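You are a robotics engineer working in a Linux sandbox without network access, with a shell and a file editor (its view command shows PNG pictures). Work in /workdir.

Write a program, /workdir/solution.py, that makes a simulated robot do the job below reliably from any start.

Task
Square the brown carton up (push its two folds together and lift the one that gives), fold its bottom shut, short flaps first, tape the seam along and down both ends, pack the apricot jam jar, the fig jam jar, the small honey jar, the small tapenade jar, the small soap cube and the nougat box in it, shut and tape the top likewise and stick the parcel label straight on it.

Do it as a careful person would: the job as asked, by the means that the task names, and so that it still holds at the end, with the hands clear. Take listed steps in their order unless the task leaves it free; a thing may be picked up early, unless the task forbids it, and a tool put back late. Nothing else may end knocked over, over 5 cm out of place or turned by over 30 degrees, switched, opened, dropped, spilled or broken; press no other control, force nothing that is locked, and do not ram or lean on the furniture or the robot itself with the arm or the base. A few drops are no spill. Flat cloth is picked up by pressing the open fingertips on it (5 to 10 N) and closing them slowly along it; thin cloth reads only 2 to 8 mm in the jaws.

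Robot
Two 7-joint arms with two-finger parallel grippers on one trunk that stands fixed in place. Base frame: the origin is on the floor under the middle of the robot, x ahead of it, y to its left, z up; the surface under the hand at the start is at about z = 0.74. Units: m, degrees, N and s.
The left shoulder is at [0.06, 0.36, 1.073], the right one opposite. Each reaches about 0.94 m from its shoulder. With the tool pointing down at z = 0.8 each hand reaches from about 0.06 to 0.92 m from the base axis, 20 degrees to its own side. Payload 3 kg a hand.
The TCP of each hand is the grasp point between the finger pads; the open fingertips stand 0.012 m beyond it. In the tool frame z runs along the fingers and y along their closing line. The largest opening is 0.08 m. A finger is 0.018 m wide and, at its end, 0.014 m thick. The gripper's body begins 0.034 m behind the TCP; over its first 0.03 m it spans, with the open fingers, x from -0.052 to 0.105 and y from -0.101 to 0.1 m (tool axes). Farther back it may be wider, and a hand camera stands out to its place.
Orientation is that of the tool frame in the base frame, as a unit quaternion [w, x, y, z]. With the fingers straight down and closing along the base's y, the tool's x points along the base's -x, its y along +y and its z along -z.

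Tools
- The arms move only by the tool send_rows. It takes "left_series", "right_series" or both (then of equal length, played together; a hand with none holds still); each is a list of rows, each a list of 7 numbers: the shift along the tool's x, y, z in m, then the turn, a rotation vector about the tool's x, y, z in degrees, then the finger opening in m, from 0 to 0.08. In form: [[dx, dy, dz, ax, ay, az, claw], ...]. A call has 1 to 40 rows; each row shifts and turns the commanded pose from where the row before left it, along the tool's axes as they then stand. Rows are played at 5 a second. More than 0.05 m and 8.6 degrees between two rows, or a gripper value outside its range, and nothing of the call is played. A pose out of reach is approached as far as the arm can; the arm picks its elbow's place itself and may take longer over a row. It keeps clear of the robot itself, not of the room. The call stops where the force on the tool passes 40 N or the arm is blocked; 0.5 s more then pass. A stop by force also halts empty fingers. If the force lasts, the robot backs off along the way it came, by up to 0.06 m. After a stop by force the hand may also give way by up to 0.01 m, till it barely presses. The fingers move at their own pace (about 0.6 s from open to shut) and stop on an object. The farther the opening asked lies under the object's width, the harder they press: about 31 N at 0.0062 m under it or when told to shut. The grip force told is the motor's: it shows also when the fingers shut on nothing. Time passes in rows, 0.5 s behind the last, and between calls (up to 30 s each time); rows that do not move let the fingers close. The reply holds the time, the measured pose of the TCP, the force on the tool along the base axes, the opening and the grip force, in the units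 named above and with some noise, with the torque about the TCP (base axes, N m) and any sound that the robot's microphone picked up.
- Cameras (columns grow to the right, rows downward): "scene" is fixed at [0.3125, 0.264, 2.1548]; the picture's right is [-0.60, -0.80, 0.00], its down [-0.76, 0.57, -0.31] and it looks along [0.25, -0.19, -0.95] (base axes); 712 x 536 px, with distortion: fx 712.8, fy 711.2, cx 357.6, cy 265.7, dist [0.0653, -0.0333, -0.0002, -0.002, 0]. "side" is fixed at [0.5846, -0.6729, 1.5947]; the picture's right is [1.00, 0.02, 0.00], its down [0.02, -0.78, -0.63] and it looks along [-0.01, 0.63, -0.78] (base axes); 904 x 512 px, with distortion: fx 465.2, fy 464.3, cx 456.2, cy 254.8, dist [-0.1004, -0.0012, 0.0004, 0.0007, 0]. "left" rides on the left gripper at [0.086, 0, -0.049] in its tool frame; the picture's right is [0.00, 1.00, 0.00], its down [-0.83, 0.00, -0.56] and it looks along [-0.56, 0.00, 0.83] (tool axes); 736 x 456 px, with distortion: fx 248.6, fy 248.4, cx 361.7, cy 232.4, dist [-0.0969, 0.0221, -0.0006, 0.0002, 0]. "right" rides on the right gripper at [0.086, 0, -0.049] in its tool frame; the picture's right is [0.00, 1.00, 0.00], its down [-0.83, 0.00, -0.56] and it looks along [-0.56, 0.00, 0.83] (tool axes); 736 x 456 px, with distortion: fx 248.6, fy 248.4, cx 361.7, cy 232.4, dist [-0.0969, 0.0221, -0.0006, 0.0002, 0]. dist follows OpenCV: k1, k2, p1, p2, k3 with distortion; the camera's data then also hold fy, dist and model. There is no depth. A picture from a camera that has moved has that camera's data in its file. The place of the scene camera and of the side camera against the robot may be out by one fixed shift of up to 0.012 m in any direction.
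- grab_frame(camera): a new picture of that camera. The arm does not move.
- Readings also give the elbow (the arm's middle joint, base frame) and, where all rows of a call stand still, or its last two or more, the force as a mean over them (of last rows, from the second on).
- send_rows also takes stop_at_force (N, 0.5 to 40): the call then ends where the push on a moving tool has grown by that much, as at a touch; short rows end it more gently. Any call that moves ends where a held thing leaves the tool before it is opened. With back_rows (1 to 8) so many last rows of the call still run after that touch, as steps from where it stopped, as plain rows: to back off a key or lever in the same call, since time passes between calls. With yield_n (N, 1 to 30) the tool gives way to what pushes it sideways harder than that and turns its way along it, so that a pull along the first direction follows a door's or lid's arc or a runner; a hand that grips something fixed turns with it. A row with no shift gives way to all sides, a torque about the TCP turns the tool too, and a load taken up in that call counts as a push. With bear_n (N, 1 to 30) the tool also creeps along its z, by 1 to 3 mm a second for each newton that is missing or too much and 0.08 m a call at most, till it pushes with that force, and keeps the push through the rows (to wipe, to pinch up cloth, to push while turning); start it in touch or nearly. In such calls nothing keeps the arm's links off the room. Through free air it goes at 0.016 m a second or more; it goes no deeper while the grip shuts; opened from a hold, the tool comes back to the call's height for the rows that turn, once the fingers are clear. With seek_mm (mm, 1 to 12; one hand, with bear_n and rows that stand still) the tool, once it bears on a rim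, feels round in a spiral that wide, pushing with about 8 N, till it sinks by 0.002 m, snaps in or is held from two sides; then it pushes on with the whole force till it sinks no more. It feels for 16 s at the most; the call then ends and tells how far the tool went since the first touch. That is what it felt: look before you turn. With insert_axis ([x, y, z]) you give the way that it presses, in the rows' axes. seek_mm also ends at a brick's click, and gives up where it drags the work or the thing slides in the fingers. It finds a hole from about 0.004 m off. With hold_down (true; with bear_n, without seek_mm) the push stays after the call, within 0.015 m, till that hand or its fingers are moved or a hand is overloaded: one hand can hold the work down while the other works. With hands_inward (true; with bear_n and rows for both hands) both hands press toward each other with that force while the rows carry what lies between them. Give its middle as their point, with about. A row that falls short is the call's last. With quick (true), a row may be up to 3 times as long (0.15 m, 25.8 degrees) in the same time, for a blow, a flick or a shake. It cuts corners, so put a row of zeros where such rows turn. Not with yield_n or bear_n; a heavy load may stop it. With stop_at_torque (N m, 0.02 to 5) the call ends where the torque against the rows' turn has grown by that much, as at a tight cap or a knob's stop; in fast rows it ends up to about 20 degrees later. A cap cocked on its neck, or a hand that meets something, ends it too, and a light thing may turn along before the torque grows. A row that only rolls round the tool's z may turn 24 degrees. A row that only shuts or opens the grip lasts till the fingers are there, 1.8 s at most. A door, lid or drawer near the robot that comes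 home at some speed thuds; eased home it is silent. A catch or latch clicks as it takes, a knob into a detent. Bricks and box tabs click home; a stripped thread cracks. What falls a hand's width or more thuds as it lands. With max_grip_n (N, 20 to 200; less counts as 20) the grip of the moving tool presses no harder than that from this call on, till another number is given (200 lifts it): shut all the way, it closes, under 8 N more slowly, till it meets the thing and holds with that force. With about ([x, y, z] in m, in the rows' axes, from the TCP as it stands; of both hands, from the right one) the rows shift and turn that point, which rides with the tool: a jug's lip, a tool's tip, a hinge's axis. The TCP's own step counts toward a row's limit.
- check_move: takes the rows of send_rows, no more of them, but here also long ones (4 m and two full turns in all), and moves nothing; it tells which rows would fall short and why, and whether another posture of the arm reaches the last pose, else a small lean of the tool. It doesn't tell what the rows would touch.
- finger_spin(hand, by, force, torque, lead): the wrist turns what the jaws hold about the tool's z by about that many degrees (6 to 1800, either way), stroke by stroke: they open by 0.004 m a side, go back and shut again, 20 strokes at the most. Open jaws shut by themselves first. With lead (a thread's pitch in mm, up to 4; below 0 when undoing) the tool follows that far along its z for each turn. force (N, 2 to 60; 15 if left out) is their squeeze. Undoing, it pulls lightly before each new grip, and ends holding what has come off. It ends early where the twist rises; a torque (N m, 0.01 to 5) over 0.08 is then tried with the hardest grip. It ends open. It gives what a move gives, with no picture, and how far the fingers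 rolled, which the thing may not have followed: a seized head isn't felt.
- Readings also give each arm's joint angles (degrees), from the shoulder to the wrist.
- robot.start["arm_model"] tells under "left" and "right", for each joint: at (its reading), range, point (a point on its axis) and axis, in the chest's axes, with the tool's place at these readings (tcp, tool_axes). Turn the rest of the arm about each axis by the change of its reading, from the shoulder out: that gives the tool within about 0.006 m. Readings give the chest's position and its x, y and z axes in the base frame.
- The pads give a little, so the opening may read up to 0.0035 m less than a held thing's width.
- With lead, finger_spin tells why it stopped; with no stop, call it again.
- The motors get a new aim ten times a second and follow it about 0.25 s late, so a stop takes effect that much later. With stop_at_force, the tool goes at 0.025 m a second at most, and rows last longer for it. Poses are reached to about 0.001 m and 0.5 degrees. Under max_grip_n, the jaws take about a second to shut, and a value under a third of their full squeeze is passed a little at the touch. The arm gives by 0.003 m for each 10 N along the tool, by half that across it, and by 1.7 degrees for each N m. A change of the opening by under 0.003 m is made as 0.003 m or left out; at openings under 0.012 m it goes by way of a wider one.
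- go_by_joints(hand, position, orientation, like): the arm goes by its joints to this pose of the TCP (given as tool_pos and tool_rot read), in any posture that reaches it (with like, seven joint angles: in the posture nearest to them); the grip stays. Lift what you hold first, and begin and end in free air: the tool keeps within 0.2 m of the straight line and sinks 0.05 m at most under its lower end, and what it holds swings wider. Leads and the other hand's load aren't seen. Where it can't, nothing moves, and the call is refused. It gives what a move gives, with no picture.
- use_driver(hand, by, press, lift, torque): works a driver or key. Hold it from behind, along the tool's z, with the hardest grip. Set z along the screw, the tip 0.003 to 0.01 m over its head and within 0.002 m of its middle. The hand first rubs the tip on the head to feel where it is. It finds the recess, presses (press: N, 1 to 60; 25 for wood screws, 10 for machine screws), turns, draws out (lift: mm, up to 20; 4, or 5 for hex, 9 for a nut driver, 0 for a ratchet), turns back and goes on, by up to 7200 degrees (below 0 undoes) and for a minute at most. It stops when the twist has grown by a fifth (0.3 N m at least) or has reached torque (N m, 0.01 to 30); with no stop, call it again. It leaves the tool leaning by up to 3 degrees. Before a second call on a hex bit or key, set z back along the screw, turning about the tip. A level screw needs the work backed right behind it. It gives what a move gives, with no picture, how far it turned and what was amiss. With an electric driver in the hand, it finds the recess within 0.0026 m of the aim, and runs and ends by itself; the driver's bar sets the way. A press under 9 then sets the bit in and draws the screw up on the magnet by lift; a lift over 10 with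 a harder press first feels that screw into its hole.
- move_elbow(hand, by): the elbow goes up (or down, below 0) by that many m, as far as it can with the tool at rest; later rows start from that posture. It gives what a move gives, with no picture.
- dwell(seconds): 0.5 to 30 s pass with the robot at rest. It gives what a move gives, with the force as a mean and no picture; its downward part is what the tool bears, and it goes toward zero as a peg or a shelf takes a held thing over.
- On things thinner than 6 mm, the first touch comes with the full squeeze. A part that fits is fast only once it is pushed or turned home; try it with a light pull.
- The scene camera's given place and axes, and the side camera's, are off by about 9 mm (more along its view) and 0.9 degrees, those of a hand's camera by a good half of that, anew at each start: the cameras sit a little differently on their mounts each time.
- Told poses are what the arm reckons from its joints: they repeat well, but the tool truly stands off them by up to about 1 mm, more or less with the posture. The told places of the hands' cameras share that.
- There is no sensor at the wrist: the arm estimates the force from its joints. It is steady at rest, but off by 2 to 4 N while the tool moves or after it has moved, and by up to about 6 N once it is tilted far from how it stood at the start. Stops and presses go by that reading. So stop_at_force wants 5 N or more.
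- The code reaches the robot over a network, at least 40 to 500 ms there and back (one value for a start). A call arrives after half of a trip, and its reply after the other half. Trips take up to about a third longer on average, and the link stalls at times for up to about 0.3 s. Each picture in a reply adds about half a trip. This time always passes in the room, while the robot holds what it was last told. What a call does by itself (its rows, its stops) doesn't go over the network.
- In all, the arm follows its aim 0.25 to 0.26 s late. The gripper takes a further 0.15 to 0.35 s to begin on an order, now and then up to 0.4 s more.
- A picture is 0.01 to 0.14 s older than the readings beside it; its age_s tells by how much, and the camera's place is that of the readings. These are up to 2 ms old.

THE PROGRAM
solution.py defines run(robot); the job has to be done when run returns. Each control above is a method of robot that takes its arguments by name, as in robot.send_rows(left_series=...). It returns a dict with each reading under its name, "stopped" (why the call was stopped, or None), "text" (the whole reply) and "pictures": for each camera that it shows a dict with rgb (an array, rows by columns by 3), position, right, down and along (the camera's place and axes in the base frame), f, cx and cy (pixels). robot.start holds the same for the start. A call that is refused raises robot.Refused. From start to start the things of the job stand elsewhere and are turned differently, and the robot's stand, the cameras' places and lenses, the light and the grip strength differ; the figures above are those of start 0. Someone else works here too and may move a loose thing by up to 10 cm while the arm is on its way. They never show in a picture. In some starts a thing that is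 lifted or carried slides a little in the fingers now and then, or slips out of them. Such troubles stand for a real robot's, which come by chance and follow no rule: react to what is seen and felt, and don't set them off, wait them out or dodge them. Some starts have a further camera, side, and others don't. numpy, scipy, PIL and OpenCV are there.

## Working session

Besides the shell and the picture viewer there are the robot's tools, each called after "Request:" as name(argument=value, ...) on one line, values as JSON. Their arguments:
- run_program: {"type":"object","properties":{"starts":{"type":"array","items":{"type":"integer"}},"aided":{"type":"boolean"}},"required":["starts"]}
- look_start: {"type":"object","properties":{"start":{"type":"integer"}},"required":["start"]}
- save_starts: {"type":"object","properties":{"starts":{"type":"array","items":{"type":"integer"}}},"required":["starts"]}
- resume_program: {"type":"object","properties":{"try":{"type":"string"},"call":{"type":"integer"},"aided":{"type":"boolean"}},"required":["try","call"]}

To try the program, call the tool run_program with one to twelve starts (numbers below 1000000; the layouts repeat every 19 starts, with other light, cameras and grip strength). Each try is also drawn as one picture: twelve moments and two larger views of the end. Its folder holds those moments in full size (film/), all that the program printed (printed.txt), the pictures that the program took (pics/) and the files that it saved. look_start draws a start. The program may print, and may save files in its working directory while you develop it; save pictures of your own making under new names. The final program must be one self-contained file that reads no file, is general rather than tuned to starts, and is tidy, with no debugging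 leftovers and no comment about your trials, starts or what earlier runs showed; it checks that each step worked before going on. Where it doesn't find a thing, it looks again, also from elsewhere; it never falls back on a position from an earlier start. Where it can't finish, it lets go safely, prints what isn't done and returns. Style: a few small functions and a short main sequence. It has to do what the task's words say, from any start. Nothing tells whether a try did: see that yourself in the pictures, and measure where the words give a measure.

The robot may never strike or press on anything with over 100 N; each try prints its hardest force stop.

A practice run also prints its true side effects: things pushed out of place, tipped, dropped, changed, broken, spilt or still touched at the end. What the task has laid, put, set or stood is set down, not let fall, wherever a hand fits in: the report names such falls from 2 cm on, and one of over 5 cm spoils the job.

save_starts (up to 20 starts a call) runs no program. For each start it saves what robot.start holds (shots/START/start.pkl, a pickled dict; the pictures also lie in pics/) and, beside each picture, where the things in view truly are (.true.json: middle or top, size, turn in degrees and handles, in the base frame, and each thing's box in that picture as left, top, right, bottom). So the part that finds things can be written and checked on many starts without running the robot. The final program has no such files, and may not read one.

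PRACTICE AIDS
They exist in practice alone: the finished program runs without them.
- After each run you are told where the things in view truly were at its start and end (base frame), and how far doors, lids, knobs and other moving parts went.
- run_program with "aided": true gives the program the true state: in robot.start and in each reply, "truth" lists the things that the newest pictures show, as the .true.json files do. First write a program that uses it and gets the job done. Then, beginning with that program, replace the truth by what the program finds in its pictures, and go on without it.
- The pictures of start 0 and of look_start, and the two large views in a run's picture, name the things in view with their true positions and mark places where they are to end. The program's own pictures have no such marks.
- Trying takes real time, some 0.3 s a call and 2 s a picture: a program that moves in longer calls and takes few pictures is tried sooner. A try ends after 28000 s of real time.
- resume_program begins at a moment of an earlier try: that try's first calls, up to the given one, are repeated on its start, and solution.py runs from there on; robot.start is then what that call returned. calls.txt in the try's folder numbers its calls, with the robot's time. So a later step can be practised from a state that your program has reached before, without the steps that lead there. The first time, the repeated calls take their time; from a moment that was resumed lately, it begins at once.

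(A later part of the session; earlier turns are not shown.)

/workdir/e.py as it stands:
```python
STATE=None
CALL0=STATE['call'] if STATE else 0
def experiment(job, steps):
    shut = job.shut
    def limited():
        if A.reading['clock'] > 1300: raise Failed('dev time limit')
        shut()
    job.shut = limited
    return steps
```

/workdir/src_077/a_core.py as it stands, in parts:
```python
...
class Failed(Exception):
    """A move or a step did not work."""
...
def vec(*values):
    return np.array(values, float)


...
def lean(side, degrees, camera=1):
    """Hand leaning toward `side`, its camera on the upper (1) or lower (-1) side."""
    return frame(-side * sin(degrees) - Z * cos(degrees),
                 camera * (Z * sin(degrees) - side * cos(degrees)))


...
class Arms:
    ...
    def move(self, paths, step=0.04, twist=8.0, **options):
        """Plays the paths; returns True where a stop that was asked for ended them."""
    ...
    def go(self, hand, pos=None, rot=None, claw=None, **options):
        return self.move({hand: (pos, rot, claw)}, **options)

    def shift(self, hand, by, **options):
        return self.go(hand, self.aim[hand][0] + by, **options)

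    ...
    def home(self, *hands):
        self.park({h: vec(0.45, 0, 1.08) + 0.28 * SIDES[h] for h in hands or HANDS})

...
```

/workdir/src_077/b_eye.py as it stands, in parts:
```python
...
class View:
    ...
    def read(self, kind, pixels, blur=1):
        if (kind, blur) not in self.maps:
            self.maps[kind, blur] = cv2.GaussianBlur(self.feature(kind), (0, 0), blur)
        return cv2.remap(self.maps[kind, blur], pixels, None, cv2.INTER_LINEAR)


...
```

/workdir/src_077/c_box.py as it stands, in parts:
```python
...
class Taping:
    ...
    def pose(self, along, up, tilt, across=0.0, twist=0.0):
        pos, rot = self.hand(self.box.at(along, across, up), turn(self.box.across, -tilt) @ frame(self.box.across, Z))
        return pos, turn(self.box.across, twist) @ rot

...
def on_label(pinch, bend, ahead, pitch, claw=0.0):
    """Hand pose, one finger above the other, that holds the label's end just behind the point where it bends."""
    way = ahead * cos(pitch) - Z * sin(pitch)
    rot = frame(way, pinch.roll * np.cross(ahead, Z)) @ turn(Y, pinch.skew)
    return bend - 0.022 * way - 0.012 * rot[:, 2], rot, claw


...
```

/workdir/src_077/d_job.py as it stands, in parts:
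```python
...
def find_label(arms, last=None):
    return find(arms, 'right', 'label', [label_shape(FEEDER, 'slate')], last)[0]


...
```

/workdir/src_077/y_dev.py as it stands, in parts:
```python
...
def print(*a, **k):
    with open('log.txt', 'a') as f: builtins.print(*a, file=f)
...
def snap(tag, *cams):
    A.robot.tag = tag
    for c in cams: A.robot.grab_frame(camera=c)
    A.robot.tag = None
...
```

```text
truly, parts that move: brown carton back bottom flap turns from 90 (shut) to 0 (open) degrees: 0 at the start, -57.9 to 90.3 on the way, 90 at the end; brown carton right bottom flap turns from 90 (shut) to 0 (open) degrees: -0 at the start, -0 to 103 on the way, 89.7 at the end; brown carton back wall turns from 90 (shut) to 0 (open) degrees: 178 at the start, 45.7 to 178 on the way, 90.4 at the end; brown carton front bottom flap turns from 90 (shut) to 0 (open) degrees: 0 at the start, -56.6 to 90.3 on the way, 90 at the end; brown carton right wall turns from 90 (shut) to 0 (open) degrees: 2 at the start, 2 to 134.3 on the way, 89.6 at the end; brown carton left bottom flap turns from 90 (shut) to 0 (open) degrees: 0 at the start, 0 to 102.7 on the way, 89.7 at the end; brown carton right top flap turns from 90 (shut) to 0 (open) degrees: -0 at the start, -98.8 to 115.4 on the way, 89.9 at the end; brown carton back top flap turns from 90 (shut) to 0 (open) degrees: 0 at the start, -124.1 to 90.3 on the way, 90.1 at the end

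start 160: the program ran to its end; ended at 991 s after 418 calls; force stops 0; side effects: none; picture: runs/077_start160/film.png
truly, at the start (base frame, m): apricot jam jar middle [0.632, 0.468, 0.774], turned -106.0 degrees; brown carton inside top [0.646, 0.152, 0.813], turned -126.0 degrees; fig jam jar middle [0.61, 0.389, 0.774], turned -106.0 degrees; small honey jar middle [0.714, 0.445, 0.774], turned -106.0 degrees; small tapenade jar middle [0.692, 0.366, 0.774], turned -106.0 degrees; small soap cube middle [0.55, 0.491, 0.767], turned -106.0 degrees; nougat box middle [0.528, 0.412, 0.765], turned -106.0 degrees; parcel label middle [0.689, -0.404, 0.815], turned -97.0 degrees; brown carton right bottom flap middle [0.516, 0.036, 0.744], turned to -0.0 degrees (shut 90.0, open 0.0); brown carton right wall middle [0.581, -0.011, 0.744], turned to 2.0 degrees (shut 90.0, open 0.0); brown carton back bottom flap middle [0.531, 0.062, 0.75], turned to 0.0 degrees (shut 90.0, open 0.0); brown carton back wall middle [0.598, 0.014, 0.75], turned to 178.0 degrees (shut 90.0, open 0.0); brown carton right top flap middle [0.645, -0.057, 0.744], turned to -0.0 degrees (shut 90.0, open 0.0); brown carton back top flap middle [0.665, -0.035, 0.75], turned to 0.0 degrees (shut 90.0, open 0.0); green tape gun middle [0.635, -0.243, 0.769], turned 4.0 degrees; goods tray middle [0.621, 0.429, 0.748], turned -106.0 degrees
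truly, at the end (base frame, m): brown carton middle [0.572, 0.051, 0.789], turned 1.0 degrees; apricot jam jar middle [0.641, -0.049, 0.775], turned -99.0 degrees; brown carton inside top [0.573, -0.021, 0.747], turned 1.0 degrees; fig jam jar middle [0.641, 0.017, 0.775], turned -104.0 degrees; small honey jar middle [0.503, -0.051, 0.775], turned -105.0 degrees; small tapenade jar middle [0.505, 0.014, 0.775], turned -104.0 degrees; parcel label middle [0.567, 0.005, 0.838], turned -89.0 degrees; brown carton back top flap middle [0.573, -0.057, 0.836], turned to 90.1 degrees (shut 90.0, open 0.0); brown carton left top flap middle [0.507, -0.022, 0.833], turned to 89.9 degrees (shut 90.0, open 0.0); brown carton back wall middle [0.573, -0.093, 0.789], turned to 89.9 degrees (shut 90.0, open 0.0); green tape gun middle [0.636, -0.239, 0.769], turned 5.0 degrees; brown carton front top flap middle [0.573, 0.015, 0.836], turned to 90.2 degrees (shut 90.0, open 0.0); brown carton left wall middle [0.471, -0.022, 0.789], turned to 90.1 degrees (shut 90.0, open 0.0); goods tray middle [0.621, 0.429, 0.748], turned -106.0 degrees; brown carton right top flap middle [0.639, -0.02, 0.833], turned to 89.9 degrees (shut 90.0, open 0.0); brown carton back bottom flap middle [0.573, -0.057, 0.741], turned to 90.0 degrees (shut 90.0, open 0.0)
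truly, parts that move: brown carton right bottom flap turns from 90 (shut) to 0 (open) degrees: -0 at the start, -0 to 102.5 on the way, 89.7 at the end; brown carton right wall turns from 90 (shut) to 0 (open) degrees: 2 at the start, 2 to 132.8 on the way, 90 at the end; brown carton back bottom flap turns from 90 (shut) to 0 (open) degrees: 0 at the start, -56.6 to 90.3 on the way, 90 at the end; brown carton back wall turns from 90 (shut) to 0 (open) degrees: 178 at the start, 47.2 to 178 on the way, 89.9 at the end; brown carton right top flap turns from 90 (shut) to 0 (open) degrees: -0 at the start, -97.6 to 111.6 on the way, 89.9 at the end; brown carton back top flap turns from 90 (shut) to 0 (open) degrees: 0 at the start, -123.3 to 90.3 on the way, 90.1 at the end; brown carton left bottom flap turns from 90 (shut) to 0 (open) degrees: 0 at the start, 0 to 102.7 on the way, 89.7 at the end; brown carton front bottom flap turns from 90 (shut) to 0 (open) degrees: 0 at the start, -57.1 to 90.3 on the way, 90 at the end
Trouble: stopped in row 4 (left hand): the held thing left the tool; the commanded pose is now the measured one

start 161: the program ran to its end; ended at 1008 s after 396 calls; force stops 0; side effects: none; picture: runs/077_start161/film.png
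truly, at the start (base frame, m): brown carton middle [0.587, 0.035, 0.741], turned -69.0 degrees; apricot jam jar middle [0.591, 0.319, 0.774], turned 69.0 degrees; brown carton inside top [0.547, 0.02, 0.813], turned -69.0 degrees; fig jam jar middle [0.62, 0.395, 0.774], turned 69.0 degrees; small honey jar middle [0.512, 0.348, 0.774], turned 69.0 degrees; small tapenade jar middle [0.541, 0.425, 0.774], turned 69.0 degrees; small soap cube middle [0.671, 0.289, 0.767], turned 69.0 degrees; nougat box middle [0.7, 0.365, 0.765], turned 69.0 degrees; parcel label middle [0.612, -0.463, 0.815], turned -83.0 degrees; goods tray middle [0.606, 0.357, 0.748], turned 69.0 degrees; brown carton left bottom flap middle [0.502, 0.035, 0.747], turned to 0.0 degrees (shut 90.0, open 0.0); brown carton front bottom flap middle [0.509, 0.006, 0.741], turned to 0.0 degrees (shut 90.0, open 0.0); brown carton back bottom flap middle [0.559, -0.125, 0.75], turned to 0.0 degrees (shut 90.0, open 0.0); brown carton left wall middle [0.576, 0.063, 0.747], turned to 2.0 degrees (shut 90.0, open 0.0); brown carton back wall middle [0.636, -0.096, 0.75], turned to 178.0 degrees (shut 90.0, open 0.0); brown carton left top flap middle [0.651, 0.091, 0.747], turned to 0.0 degrees (shut 90.0, open 0.0)
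truly, at the end (base frame, m): brown carton middle [0.571, 0.049, 0.789], turned -1.0 degrees; apricot jam jar middle [0.639, -0.053, 0.775], turned 69.0 degrees; brown carton inside top [0.571, -0.022, 0.747], turned -1.0 degrees; fig jam jar middle [0.642, 0.013, 0.775], turned 70.0 degrees; small soap cube middle [0.573, -0.054, 0.765], turned 90.0 degrees; nougat box middle [0.572, 0.014, 0.763], turned 89.0 degrees; parcel label middle [0.564, 0.003, 0.838], turned -90.0 degrees; brown carton back top flap middle [0.572, -0.058, 0.836], turned to 90.1 degrees (shut 90.0, open 0.0); green tape gun middle [0.597, -0.306, 0.769], turned 2.0 degrees; brown carton left top flap middle [0.506, -0.021, 0.833], turned to 89.9 degrees (shut 90.0, open 0.0); brown carton back wall middle [0.572, -0.094, 0.789], turned to 90.9 degrees (shut 90.0, open 0.0); goods tray middle [0.606, 0.357, 0.748], turned 69.0 degrees; brown carton front top flap middle [0.571, 0.014, 0.836], turned to 90.2 degrees (shut 90.0, open 0.0); brown carton left wall middle [0.47, -0.021, 0.789], turned to 89.1 degrees (shut 90.0, open 0.0); label feeder middle [0.638, -0.46, 0.777], turned -83.0 degrees; brown carton right top flap middle [0.638, -0.023, 0.833], turned to 89.9 degrees (shut 90.0, open 0.0)
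truly, parts that move: brown carton left bottom flap turns from 90 (shut) to 0 (open) degrees: 0 at the start, 0 to 102.7 on the way, 89.7 at the end; brown carton front bottom flap turns from 90 (shut) to 0 (open) degrees: 0 at the start, -56.9 to 90.3 on the way, 90 at the end; brown carton back bottom flap turns from 90 (shut) to 0 (open) degrees: 0 at the start, -56.8 to 90.3 on the way, 90 at the end; brown carton left wall turns from 90 (shut) to 0 (open) degrees: 2 at the start, 2 to 134 on the way, 89.1 at the end; brown carton back wall turns from 90 (shut) to 0 (open) degrees: 178 at the start, 46 to 178 on the way, 90.9 at the end; brown carton left top flap turns from 90 (shut) to 0 (open) degrees: 0 at the start, -99.7 to 112.6 on the way, 89.9 at the end; brown carton right bottom flap turns from 90 (shut) to 0 (open) degrees: -0 at the start, -0 to 102.6 on the way, 89.7 at the end; brown carton right wall turns from 90 (shut) to 0 (open) degrees: 2 at the start, 2 to 89.8 on the way, 89.1 at the end

start 166: the program ran to its end; ended at 972 s after 402 calls; force stops 0; side effects: none; picture: runs/077_start166/film.png
truly, at the start (base frame, m): brown carton middle [0.608, 0.136, 0.741], turned -80.0 degrees; apricot jam jar middle [0.75, 0.424, 0.774], turned -166.0 degrees; brown carton inside top [0.567, 0.129, 0.813], turned -80.0 degrees; fig jam jar middle [0.671, 0.405, 0.774], turned -166.0 degrees; small honey jar middle [0.771, 0.342, 0.774], turned -166.0 degrees; small tapenade jar middle [0.691, 0.322, 0.774], turned -166.0 degrees; small soap cube middle [0.73, 0.507, 0.767], turned -166.0 degrees; nougat box middle [0.65, 0.487, 0.765], turned -166.0 degrees; parcel label middle [0.715, -0.356, 0.815], turned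 -107.0 degrees; brown carton back wall middle [0.632, -0.002, 0.75], turned to 178.0 degrees (shut 90.0, open 0.0); brown carton back top flap middle [0.714, 0.012, 0.75], turned to 0.0 degrees (shut 90.0, open 0.0); brown carton right wall middle [0.637, -0.032, 0.744], turned to 2.0 degrees (shut 90.0, open 0.0); brown carton right top flap middle [0.715, -0.019, 0.744], turned to -0.0 degrees (shut 90.0, open 0.0); green tape gun middle [0.648, -0.176, 0.769], turned -10.0 degrees; brown carton back bottom flap middle [0.55, -0.016, 0.75], turned to 0.0 degrees (shut 90.0, open 0.0); brown carton right bottom flap middle [0.559, -0.045, 0.744], turned to -0.0 degrees (shut 90.0, open 0.0)
truly, at the end (base frame, m): brown carton middle [0.571, 0.104, 0.789], turned 0.0 degrees; apricot jam jar middle [0.637, 0.002, 0.775], turned -170.0 degrees; brown carton inside top [0.571, 0.032, 0.747], turned 0.0 degrees; fig jam jar middle [0.64, 0.067, 0.775], turned -166.0 degrees; small honey jar middle [0.504, 0.003, 0.775], turned -167.0 degrees; small tapenade jar middle [0.504, 0.068, 0.775], turned -167.0 degrees; small soap cube middle [0.572, 0.002, 0.765], turned 180.0 degrees; nougat box middle [0.573, 0.069, 0.763], turned -180.0 degrees; parcel label middle [0.568, 0.058, 0.838], turned -91.0 degrees; brown carton front top flap middle [0.571, 0.068, 0.836], turned to 90.2 degrees (shut 90.0, open 0.0); brown carton left top flap middle [0.505, 0.033, 0.833], turned to 89.9 degrees (shut 90.0, open 0.0); brown carton left wall middle [0.47, 0.033, 0.789], turned to 89.5 degrees (shut 90.0, open 0.0); brown carton back top flap middle [0.572, -0.004, 0.836], turned to 90.1 degrees (shut 90.0, open 0.0); brown carton right top flap middle [0.637, 0.032, 0.833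], turned to 89.9 degrees (shut 90.0, open 0.0); brown carton back wall middle [0.571, -0.039, 0.789], turned to 90.5 degrees (shut 90.0, open 0.0); green tape gun middle [0.649, -0.174, 0.769], turned -9.0 degrees
truly, parts that move: brown carton back wall turns from 90 (shut) to 0 (open) degrees: 178 at the start, 45.9 to 178 on the way, 90.5 at the end; brown carton back top flap turns from 90 (shut) to 0 (open) degrees: 0 at the start, -121.7 to 90.3 on the way, 90.1 at the end; brown carton right wall turns from 90 (shut) to 0 (open) degrees: 2 at the start, 2 to 134.1 on the way, 89.5 at the end; brown carton right top flap turns from 90 (shut) to 0 (open) degrees: -0 at the start, -96.4 to 114.4 on the way, 89.9 at the end; brown carton back bottom flap turns from 90 (shut) to 0 (open) degrees: 0 at the start, -56.7 to 90.3 on the way, 90 at the end; brown carton right bottom flap turns from 90 (shut) to 0 (open) degrees: -0 at the start, -0 to 102.9 on the way, 89.7 at the end; brown carton left bottom flap turns from 90 (shut) to 0 (open) degrees: 0 at the start, 0 to 102.6 on the way, 89.7 at the end; brown carton front bottom flap turns from 90 (shut) to 0 (open) degrees: 0 at the start, -56.4 to 90.3 on the way, 90 at the end
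```

```bash
cd /workdir; sed -n '/^# -* label/,$p' src/c_box.py; grep -n 'def take_label' -A45 src/c_box.py | head -5; R=runs/077_start153; tail -75 $R/calls.txt | tr '\n' ';'; echo; F=$(ls $R/pics/*.png | sort -t/ -k4 -n | tail -20); echo $F | tr ' ' '\n' | xargs -n1 basename | tr '\n' ' '; python mont.py m.png 4 0.55 $F
```

```text
# ---------------------------------------------------------------- label

Pinch = namedtuple('Pinch', 'roll skew at_feeder at_carton')     # how the hand holds the label; the arm's postures
PINCHES = (Pinch(1, 35, (10, 18, -5, 140, -110, 50, 45), (45, 27, 9, 120, -70, 68, 25)),
           Pinch(-1, 8, (-25, 16, 3, 138, 115, 38, -55), (20, 20, 18, 130, -120, 25, -125)))
LABEL_AT = (-0.008, 0.027)


def on_label(pinch, bend, ahead, pitch, claw=0.0):
    """Hand pose, one finger above the other, that holds the label's end just behind the point where it bends."""
    way = ahead * cos(pitch) - Z * sin(pitch)
    rot = frame(way, pinch.roll * np.cross(ahead, Z)) @ turn(Y, pinch.skew)
    return bend - 0.022 * way - 0.012 * rot[:, 2], rot, claw


def take_label(arms, label):
    """Pinches the end that overhangs the feeder and peels the label off."""
    ahead = turn(Z, label[2]) @ X
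    pinch = PINCHES[int(label[2] - np.degrees(np.arctan2(*(label - SHOULDERS['right'])[1::-1])) > 12)]
    bend = vec(*label[:2], FEEDER + 0.002) - 0.019 * ahead
    arms.move({'right': on_label(pinch, bend - 0.02 * ahead + 0.2 * Z, ahead, 90, 0.06)})
    arms.posture('right', pinch.at_feeder, *on_label(pinch, bend + 0.15 * Z, ahead, 35)[:2])
    arms.move({'right': on_label(pinch, bend - 0.04 * ahead + 0.028 * Z, ahead, 35, 0.06)})
    arms.move({'right': on_label(pinch, bend, ahead, 35, 0.06)}, 0.01)
    arms.grip('right', 0.0)
    grasp = arms.aim['right'][0]
    arms.move({'right': [(grasp + up * Z + on * ahead,) for up, on in ((0.05, 0.018), (0.13, 0.025), (0.2, 0))]}, 0.008)
    snap('label_held', 'right')  #D
    return pinch


def lay_label(arms, box, pinch):
    """Sets the free end down, holds it there with the left hand and draws the finger out from under the other end."""
    def hold(along, up, claw=0.0):
        return on_label(pinch, box.at(LABEL_AT[0] + along, LABEL_AT[1], up), box.along, 40, claw)

    def press(along, up, tilt=0, aside=0.0):
        return touch(box.at(LABEL_AT[0] + along, LABEL_AT[1] + aside, up), Z, lean(box.along, tilt, -1), 0.03)

    midway = np.mean([pinch.at_feeder, pinch.at_carton], 0), *on_label(pinch, vec(0.57, -0.22, 1.04), X, 80)[:2]
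    arms.go('left', vec(0.59, 0.37, 1.06), lean(Y, 0, -1), 0.03)
    arms.posture('right', *midway)
    with suppress(Failed):
        arms.posture('right', pinch.at_carton, *on_label(pinch, vec(0.56, 0, 1.02), X, 40)[:2])
    arms.move({'right': [hold(0, 0.16), hold(0, 0.09)]}, 0.02)
    snap('label_over', 'right', 'left')  #D
    arms.move({'right': [hold(-0.001, 0.049), hold(-0.011, 0.035), hold(-0.016, 0.02), hold(-0.018, 0.008)]}, 0.005)
    snap('label_down', 'right', 'left')  #D
    arms.move({'left': [press(0.042, 0.12, 20, 0.18), press(0.042, 0.025, 32, 0.04), press(0.042, 0.012, 32)]})
    arms.move({'left': [press(0.042, -0.005, 32), ()]}, 0.005)
    snap('label_pressed', 'right', 'left')  #D
    arms.grip('right', 0.014)
    arms.move({'right': [hold(-0.045, 0.008, 0.014), hold(-0.07, 0.015, 0.014)]}, 0.005)
    snap('label_out', 'right', 'left')  #D
    arms.move({'right': [(box.at(-0.12, -0.1, 0.07),), (box.at(-0.08, -0.2, 0.2),)]})
    with suppress(Failed):
        arms.posture('right', *midway)
        arms.posture('right', USUAL, vec(0.53, -0.3, 1.08), down())
    dabs = [press(along, up) for along in (0.012, -0.012, -0.032, -0.046) for up in (0.012, -0.005, -0.005, 0.012)]
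    arms.move({'left': [press(0.042, 0.015, 32), press(0.012, 0.02)] + dabs}, 0.007)
576:def take_label(arms, label):
577-    """Pinches the end that overhangs the feeder and peels the label off."""
578-    ahead = turn(Z, label[2]) @ X
579-    pinch = PINCHES[int(label[2] - np.degrees(np.arctan2(*(label - SHOULDERS['right'])[1::-1])) > 12)]
580-    bend = vec(*label[:2], FEEDER + 0.002) - 0.019 * ahead
616 1494.6 s go_by_joints;617 1495.0 s grab_frame;618 1495.5 s grab_frame;619 1500.0 s send_rows;620 1500.4 s grab_frame;621 1503.6 s send_rows;622 1504.0 s grab_frame;623 1508.2 s send_rows;624 1508.6 s grab_frame;625 1511.4 s send_rows;626 1511.8 s grab_frame;627 1515.2 s send_rows;628 1515.5 s grab_frame;629 1518.9 s send_rows;630 1519.2 s grab_frame;631 1522.7 s send_rows;632 1523.1 s grab_frame;633 1526.1 s send_rows;634 1526.5 s grab_frame;635 1530.2 s send_rows;636 1530.7 s grab_frame;637 1533.9 s send_rows;638 1534.3 s grab_frame;639 1538.5 s send_rows;640 1538.9 s grab_frame;641 1541.8 s send_rows;642 1542.3 s grab_frame;643 1545.8 s send_rows;644 1547.5 s send_rows;645 1549.8 s send_rows;646 1551.9 s send_rows;647 1553.9 s send_rows;648 1557.3 s send_rows;649 1557.8 s grab_frame;650 1558.3 s grab_frame;651 1563.0 s send_rows;652 1563.4 s grab_frame;653 1565.7 s send_rows;654 1566.0 s grab_frame;655 1570.8 s send_rows;656 1571.2 s grab_frame;657 1574.1 s send_rows;658 1574.5 s grab_frame;659 1577.0 s send_rows;660 1577.4 s grab_frame;661 1580.1 s send_rows;662 1580.5 s grab_frame;663 1583.3 s send_rows;664 1583.6 s grab_frame;665 1586.1 s send_rows;666 1586.6 s grab_frame;667 1589.7 s send_rows;668 1590.2 s grab_frame;669 1592.9 s send_rows;670 1593.3 s grab_frame;671 1597.8 s send_rows;672 1598.2 s grab_frame;673 1601.1 s send_rows;674 1601.4 s grab_frame;675 1605.1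 s send_rows;676 1608.7 s go_by_joints;677 1610.4 s send_rows;678 1612.4 s send_rows;679 1614.1 s send_rows;680 1616.4 s send_rows;681 1618.9 s send_rows;682 1621.2 s send_rows;683 1624.8 s send_rows;684 1626.5 s go_by_joints;685 1626.8 s grab_frame;686 1627.4 s grab_frame;687 1630.0 s send_rows;688 1632.2 s send_rows;689 1634.0 s send_rows;690 1636.2 s send_rows;
698_right.png 700_right.png 702_right.png 704_right.png 711_left.png 712_right.png 714_right.png 716_right.png 718_right.png 720_right.png 722_right.png 725_right.png 727_right.png 729_right.png 731_right.png 733_right.png 735_right.png 737_right.png 748_left.png 749_right.png 
```

View /workdir/m.png

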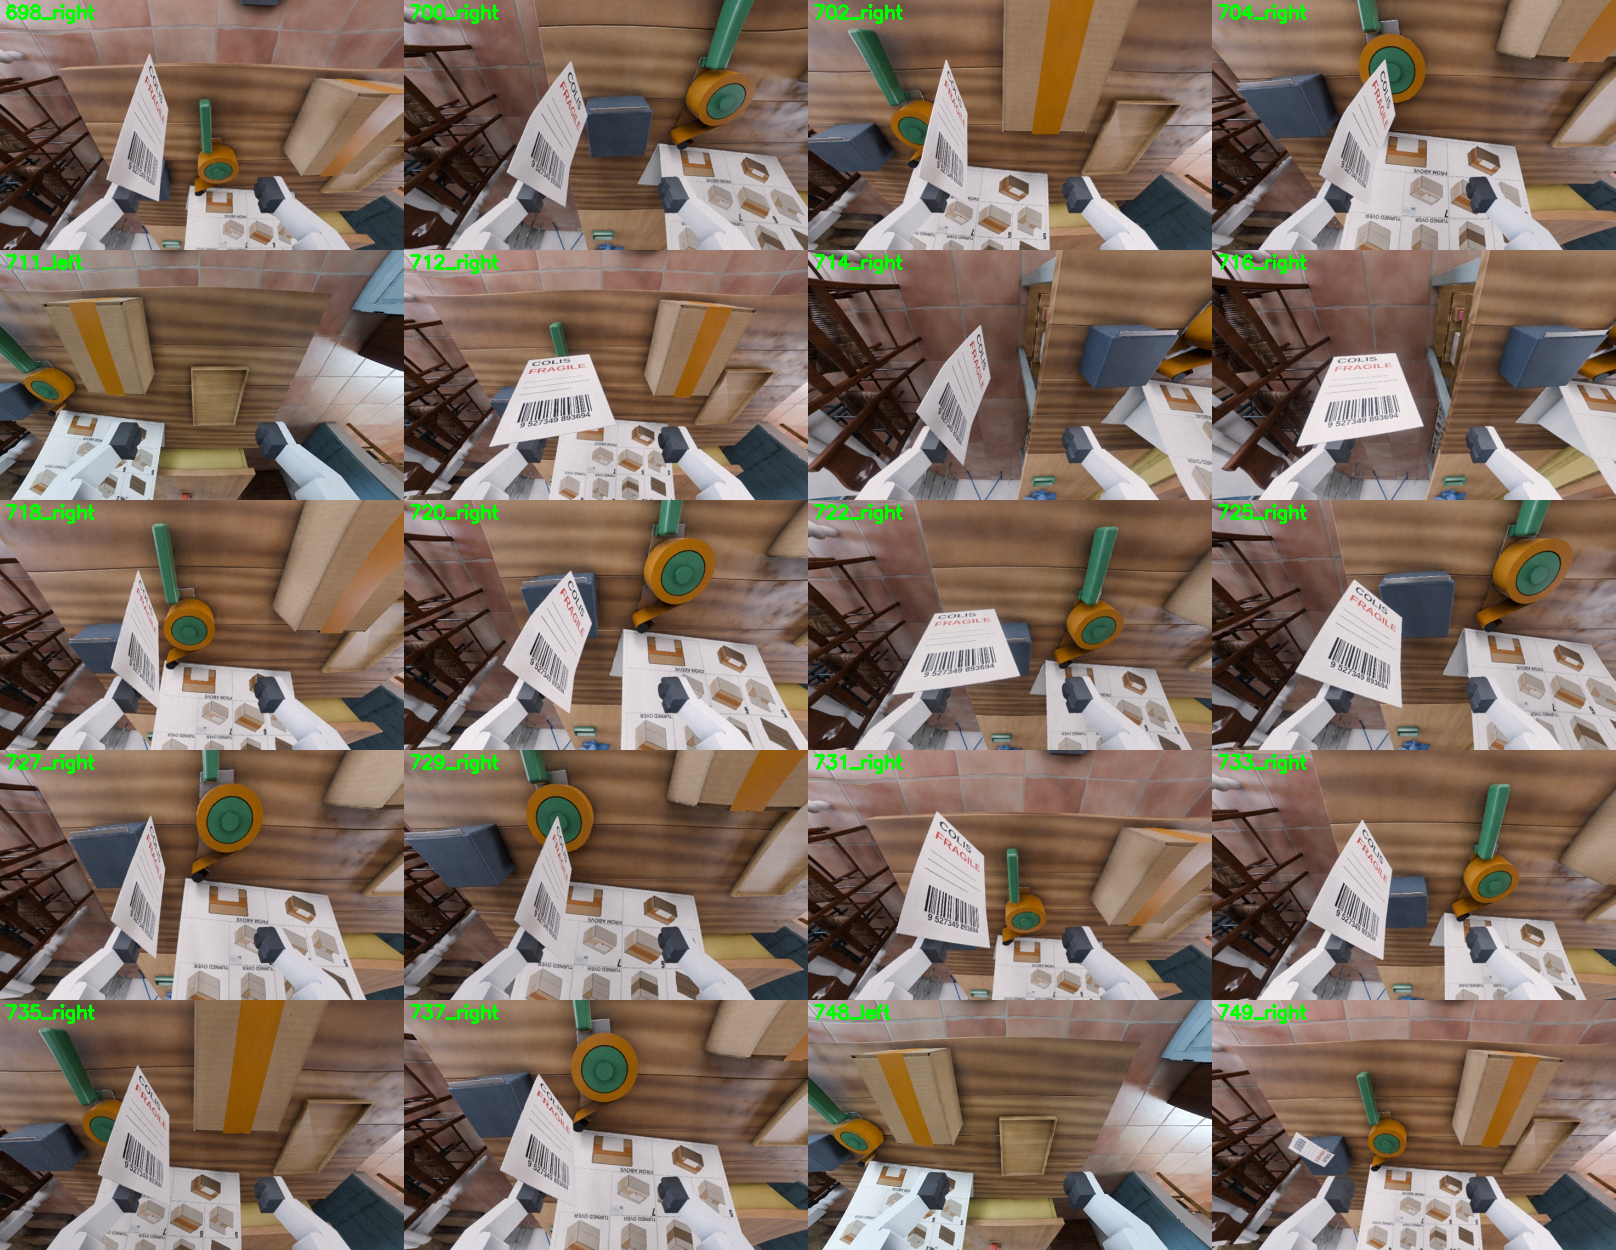

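```bash
cd /workdir; R=runs/077_start153; sed -n 590,618p $R/calls.txt | tr '\n' ';'; echo; ls $R/pics/*.png | sort -t/ -k4 -n | tail -36 | head -16 | xargs -n1 basename | tr '\n' ' '; echo; echo ok-run; tail -42 runs/077_start154/calls.txt | head -24 | tr '\n' ';'; echo; grep -h -A14 'find label' runs/06[78]*/log.txt | grep -i 'take_label\|lay_label\|find label' | cut -c1-110 | tail -14; cat kin.py | head -60; python - <<'E'
import pickle,numpy as np
L=pickle.load(open('layouts.pkl','rb')); print(type(L), (L[0] if isinstance(L,list) else list(L.items())[0]))
E
```

```text
590 1428.1 s send_rows;591 1428.5 s grab_frame;592 1434.8 s send_rows;593 1435.1 s grab_frame;594 1435.7 s grab_frame;595 1441.4 s send_rows;596 1441.8 s grab_frame;597 1442.4 s grab_frame;598 1447.7 s send_rows;599 1448.0 s grab_frame;600 1448.6 s grab_frame;601 1452.3 s send_rows;602 1455.0 s send_rows;603 1455.4 s grab_frame;604 1459.5 s send_rows;605 1462.8 s go_by_joints;606 1464.5 s send_rows;607 1467.2 s send_rows;608 1469.8 s send_rows;609 1476.4 s send_rows;610 1479.7 s send_rows;611 1482.3 s send_rows;612 1484.5 s send_rows;613 1486.6 s send_rows;614 1489.5 s send_rows;615 1493.2 s send_rows;616 1494.6 s go_by_joints;617 1495.0 s grab_frame;618 1495.5 s grab_frame;
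654_right.png 656_left.png 657_right.png 659_left.png 660_right.png 663_right.png 678_left.png 679_right.png 682_right.png 684_right.png 686_right.png 688_right.png 690_right.png 692_right.png 694_right.png 696_right.png 
ok-run
354 819.4 s send_rows;355 823.5 s send_rows;356 824.6 s send_rows;357 824.7 s grab_frame;358 829.9 s send_rows;359 832.1 s go_by_joints;360 832.2 s grab_frame;361 832.3 s grab_frame;362 837.6 s send_rows;363 837.6 s grab_frame;364 837.8 s grab_frame;365 842.6 s send_rows;366 844.0 s go_by_joints;367 844.0 s grab_frame;368 844.1 s grab_frame;369 846.4 s send_rows;370 848.6 s send_rows;371 848.6 s grab_frame;372 852.5 s send_rows;373 855.5 s go_by_joints;374 856.8 s send_rows;375 858.4 s send_rows;376 860.8 s send_rows;377 866.9 s send_rows;
#378 take_label |r 630,-515,1051 e -1,-0,-0 F -0,0,0 | th 89 BT:90 FT:90 LT:90 RT:90 in 567,-19,747 y0
#379 take_label |r 623,-514,987 e 0,0,-0 F -1,2,-0 | th 89 BT:90 FT:90 LT:90 RT:90 in 567,-19,747 y0
#380 take_label |r 583,-515,865 e 0,-0,0 F -1,1,0 | th 89 BT:90 FT:90 LT:90 RT:90 in 567,-19,747 y0
#381 take_label |r 623,-515,836 e 0,-1,-1 F -1,2,1 | th 89 FT:90 LT:90 RT:90 in 567,-19,747 y0
#382 take_label |r 623,-515,836 e -0,-0,-0 F -2,2,0 w 0.3 | th 89 FT:90 LT:90 RT:90 in 567,-19,747 y0
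#383 take_label |r 623,-515,1037 e 0,-0,-0 F -1,1,0 w 0.3 | th 89 BT:90 FT:90 LT:90 RT:90 in 567,-19,747 y0
#385 lay_label |l 591,369,1060 e 1,-1,0 F -0,0,1 | FT:90 in 567,-19,747 y0
#386 lay_label |r 564,-222,1073 e -0,-0,-0 F 0,1,0 w 0.3 | th 89 BT:90 FT:90 LT:90 RT:90 in 567,-19,747 y0
#387 lay_label |r 535,-2,1042 e 1,-0,-0 F -1,2,1 w 0.3 | th 89 BT:90 FT:90 LT:90 RT:90 in 567,-19,747 y0
#388 lay_label |r 533,6,950 e 0,0,0 F -2,2,-0 w 0.3 | th 89 BT:90 FT:90 LB:90 LT:90 RT:90 in 567,-19,747 y0
#391 lay_label |r 514,6,868 e -1,0,-0 F -3,1,0 w 0.3 | th 89 BT:90 FT:90 LB:90 LT:90 RT:90 in 567,-19,747 y0
#394 lay_label |l 608,7,866 e 1,-1,1 F 0,1,-0 | th 89 BT:90 FT:90 LT:90 RB:90 RT:90 in 567,-19,747 y0
#395 lay_label |l 608,7,854 e 1,-1,6 F -4,2,12 | th 89 BT:90 FT:90 LT:90 RB:90 RT:90 in 567,-19,747 y0
#398 lay_label |r 514,6,868 e -1,-0,0 F 0,2,-0 | th 89 BT:90 FT:90 LT:90 RB:90 RT:90 in 567,-19,747 y0
import numpy as np, pickle
from base import *
_m = pickle.load(open('shots/0/start.pkl','rb'))['arm_model']
CH = V(0,0,1.073)
def _rod(a, t):
    K = np.array([[0,-a[2],a[1]],[a[2],0,-a[0]],[-a[1],a[0],0]]); return np.eye(3)+np.sin(t)*K+(1-np.cos(t))*K@K
def fk(h, q):
    m = _m[h]; R = np.eye(3); t = CH.copy(); ax=[]; pt=[]
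    for i in range(7):
        a = unit(m['axis'][i]); p = np.array(m['point'][i]); ax.append(R@a); pt.append(R@p+t)
        Ri = _rod(a, np.radians(q[i]-m['at'][i])); t = t + R@(p-Ri@p); R = R@Ri
    return R@np.array(m['tcp'])+t, R@np.array(m['tool_axes']).T, np.array(ax), np.array(pt)
def ik(h, p, R, q0, it=60, centre=0.05):
    lim = np.array(_m[h]['range']); q = np.array(q0, float); mid = lim.mean(1); half=(lim[:,1]-lim[:,0])/2
    for k in range(it):
        P, Q, ax, pt = fk(h, q)
        e = np.r_[p-P, 0.3*Rot.from_matrix(R@Q.T).as_rotvec()]
        J = np.vstack([np.cross(ax, P-pt).T, 0.3*ax.T])
        Ji = J.T@np.linalg.inv(J@J.T+1e-4*np.eye(6))
        s=(q-mid)/half
        dq = Ji@e + (np.eye(7)-Ji@J)@(-centre*(s**5*4+0.2*s))*(k<it-8)
        dq *= min(1, 0.3/np.abs(dq).max()); q = np.clip(q+np.degrees(dq), lim[:,0], lim[:,1])
    return q, np.linalg.norm(e)
def margin(h,q):
    lim = np.array(_m[h]['range']); return np.minimum(q-lim[:,0], lim[:,1]-q).min()
def postures(h,p,R,n=20):
    lim = np.array(_m[h]['range']); rng=np.random.default_rng(0); out=[]
    for i in range(n):
        q0=rng.uniform(lim[:,0],lim[:,1]); q0[:3]=rng.uniform(-50,50,3)
        q,e=ik(h,p,R,q0,150)
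        if e<2e-3 and all(np.abs(q-o).max()>25 for o in out): out.append(q)
    for q in out: print(h, q.round(), 'margin %.0f'%margin(h,q), 'elbow', fk(h,q)[3][3].round(2))
    return out
<class 'dict'> (0, {'brown carton': {'name': 'brown carton', 'centre': [0.552, 0.057, 0.741], 'size': [0.2, 0.095, 0.003], 'yaw': -55.0, 'tilt': 0, 'foot_top_z': [0.74, 0.743]}, 'apricot jam jar': {'name': 'apricot jam jar', 'centre': [0.734, 0.365, 0.774], 'size': [0.049, 0.049, 0.058], 'yaw': -134.0, 'tilt': 0, 'foot_top_z': [0.745, 0.803], 'box': [189, 337, 218, 366]}, 'brown carton inside': {'name': 'brown carton inside', 'top': [0.517, 0.033, 0.813], 'size': [0.188, 0.128], 'yaw': -55.0}, 'fig jam jar': {'name': 'fig jam jar', 'centre': [0.677, 0.305, 0.774], 'size': [0.049, 0.049, 0.058], 'yaw': -134.0, 'tilt': 0, 'foot_top_z': [0.745, 0.803], 'box': [231, 342, 259, 370]}, 'small honey jar': {'name': 'small honey jar', 'centre': [0.796, 0.306, 0.774], 'size': [0.049, 0.049, 0.058], 'yaw': -134.0, 'tilt': 0, 'foot_top_z': [0.745, 0.803], 'box': [198, 295, 226, 324]}, 'small tapenade jar': {'name': 'small tapenade jar', 'centre': [0.739, 0.247, 0.774], 'size': [0.049, 0.049, 0.058], 'yaw': -134.0, 'tilt': 0, 'foot_top_z': [0.745, 0.803], 'box': [239, 300, 267, 329]}, 'small soap cube': {'name': 'small soap cube', 'centre': [0.673, 0.423, 0.767], 'size': [0.046, 0.046, 0.045], 'yaw': -134.0, 'tilt': 0, 'foot_top_z': [0.745, 0.79], 'box': [179, 380, 211, 409]}, 'nougat box': {'name': 'nougat box', 'centre': [0.616, 0.364, 0.765], 'size': [0.05, 0.05, 0.04], 'yaw': -134.0, 'tilt': 0, 'foot_top_z': [0.745, 0.785], 'box': [220, 384, 254, 416]}, 'parcel label': {'name': 'parcel label', 'centre': [0.62, -0.454, 0.815], 'size': [0.076, 0.114, 0.0], 'yaw': -99.0, 'tilt': 0, 'foot_top_z': [0.814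, 0.816], 'box': [534, 128, 595, 188]}, 'brown carton front bottom flap': {'name': 'brown carton front bottom flap', 'centre': [0.484, 0.009, 0.741], 'handles': [[0.443, 0.02, 0.741]], 'moves': 'turns', 'axis': [-0.58, 0.82, 0.0], 'pivot': [0.513, 0.03, 0.741], 'now': 0.0, 'shut_open': [90.0, 0.0], 'box': [395, 330, 448, 401]}, 'brown carton left bottom flap': {'name': 'brown carton left bottom flap', 'centre': [0.469, 0.036, 0.747], 'handles': [[0.46, 0.002, 0.748]], 'moves': 'turns', 'axis': [0.57, -0.82, 0.03], 'pivot': [0.498, 0.056, 0.747], 'now': 0.0, 'shut_open': [90.0, 0.0], 'box': [391, 328, 445, 401]}, 'brown carton back bottom flap': {'name': 'brown carton back bottom flap', 'centre': [0.564, -0.105, 0.75], 'handles': [[0.561, -0.147, 0.75]], 'moves': 'turns', 'axis': [0.58, -0.82, 0.0], 'pivot': [0.593, -0.085, 0.75], 'now': 0.0, 'shut_open': [90.0, 0.0], 'box': [419, 238, 453, 334]}, 'brown carton left wall': {'name': 'brown carton left wall', 'centre': [0.534, 0.081, 0.747], 'moves': 'turns', 'axis': [-0.82, -0.58, 0.0], 'pivot': [0.574, 0.024, 0.748], 'now': 2.0, 'shut_open': [90.0, 0.0], 'box': [347, 311, 410, 391]}, 'brown carton back wall': {'name': 'brown carton back wall', 'centre': [0.632, -0.058, 0.75], 'moves': 'turns', 'axis': [-0.82, -0.58, 0.0], 'pivot': [0.689, -0.139, 0.748], 'now': 178.0, 'shut_open': [90.0, 0.0], 'box': [368, 222, 443, 323]}, 'brown carton left top flap': {'name': 'brown carton left top flap', 'centre': [0.599, 0.127, 0.747], 'handles': [[0.622, 0.143, 0.747]], 'moves': 'turns', 'axis': [-0.57, 0.82, -0.03], 'pivot': [0.57, 0.107, 0.747], 'now': 0.0, 'shut_open': [90.0, 0.0], 'box': [315, 301, 370, 374]}, 'brown carton front top flap': {'name': 'brown carton front top flap', 'centre': [0.619, 0.104, 0.741], 'handles': [[0.642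, 0.12, 0.741]], 'moves': 'turns', 'axis': [0.58, -0.82, 0.0], 'pivot': [0.59, 0.084, 0.741], 'now': 0.0, 'shut_open': [90.0, 0.0], 'box': [313, 299, 369, 374]}, 'green tape gun': {'name': 'green tape gun', 'centre': [0.606, -0.291, 0.769], 'size': [0.307, 0.125, 0.058], 'yaw': -6.0, 'tilt': 0, 'foot_top_z': [0.74, 0.798], 'handles': [[0.511, -0.298, 0.769]]}})
```

```bash
cd /workdir; python - <<'E'
p='src/c_box.py'; s=open(p).read()
s=s.replace('''def take_label(arms, label):
''','''def wind_to(arms, joints, pos, rot):
    """Takes the right hand to a pose in a new posture; where no way there is found, it tries again from nearer by."""
    for part in (0.35, 0.5, 0.5):
        with suppress(Failed):
            return arms.posture('right', joints, pos, rot)
        with suppress(OutOfReach):
            arms.shift('right', part * (pos - arms.aim['right'][0]))
    with suppress(OutOfReach):
        arms.go('right', pos, rot)


def take_label(arms, label):
''')
for old,new in (("    arms.posture('right', pinch.at_feeder, *on_label(pinch, bend + 0.15 * Z, ahead, 35)[:2])","    wind_to(arms, pinch.at_feeder, *on_label(pinch, bend + 0.15 * Z, ahead, 35)[:2])"),
 ("""    arms.posture('right', *midway)
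    with suppress(Failed):
        arms.posture('right', pinch.at_carton, *on_label(pinch, vec(0.56, 0, 1.02), X, 40)[:2])
""","""    wind_to(arms, *midway)
    wind_to(arms, pinch.at_carton, *on_label(pinch, vec(0.56, 0, 1.02), X, 40)[:2])
""")):
    assert s.count(old)==1; s=s.replace(old,new)
open(p,'w').write(s)
E
cat > e_label.py <<'E'
STATE=None
CALL0=0
def experiment(job, steps):
    arms=job.arms
    def J(): return f0(arms.reading['right_joint angles'])
    def tests():
        arms.home(); job.label=find_label(arms); job.label=find_label(arms,job.label)
        pinch=take_label(arms,job.label); print('CASE pinch',pinch.roll,J())
        q0=list(arms.reading['right_joint angles']); p0,r0=arms.aim['right']
        midway = np.mean([pinch.at_feeder, pinch.at_carton], 0), *on_label(pinch, vec(0.57, -0.22, 1.04), X, 80)[:2]
        arms.go('left', vec(0.59, 0.37, 1.06), lean(Y, 0, -1), 0.03)
        real=arms.posture
        for skip in (0,1,3):
            n=[0]
            def posture(*a):
                n[0]+=1
                if n[0]<=skip: raise Failed('skipped')
                try: real(*a)
                except Failed as t: print('CASE refused',n[0],t); raise
            arms.posture=posture; wind_to(arms,*midway); print('CASE skip',skip,'tries',n[0],'mid',J(),f0(arms.pose('right')[0]-midway[1],1e3))
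            n[0]=0; wind_to(arms,pinch.at_carton,*on_label(pinch, vec(0.56, 0, 1.02), X, 40)[:2]); print('CASE   carton tries',n[0],J())
            try: arms.move({'right':on_label(pinch,vec(0.55,0.0,0.89),X,40)},0.03); print('CASE   low ok',J())
            except Failed as t: print('CASE   low',t,J())
            arms.shift('right',0.13*Z); arms.posture=real
            if skip<3: wind_to(arms,*midway); wind_to(arms,q0,p0,r0); print('CASE back',J())
        snap('end','right')
    return [('tests',tests)]
E
cp e_label.py e.py; ./B
```

```text
UNDEFINED hand in top
UNDEFINED side in top
UNDEFINED form in top
UNDEFINED angle in top
```

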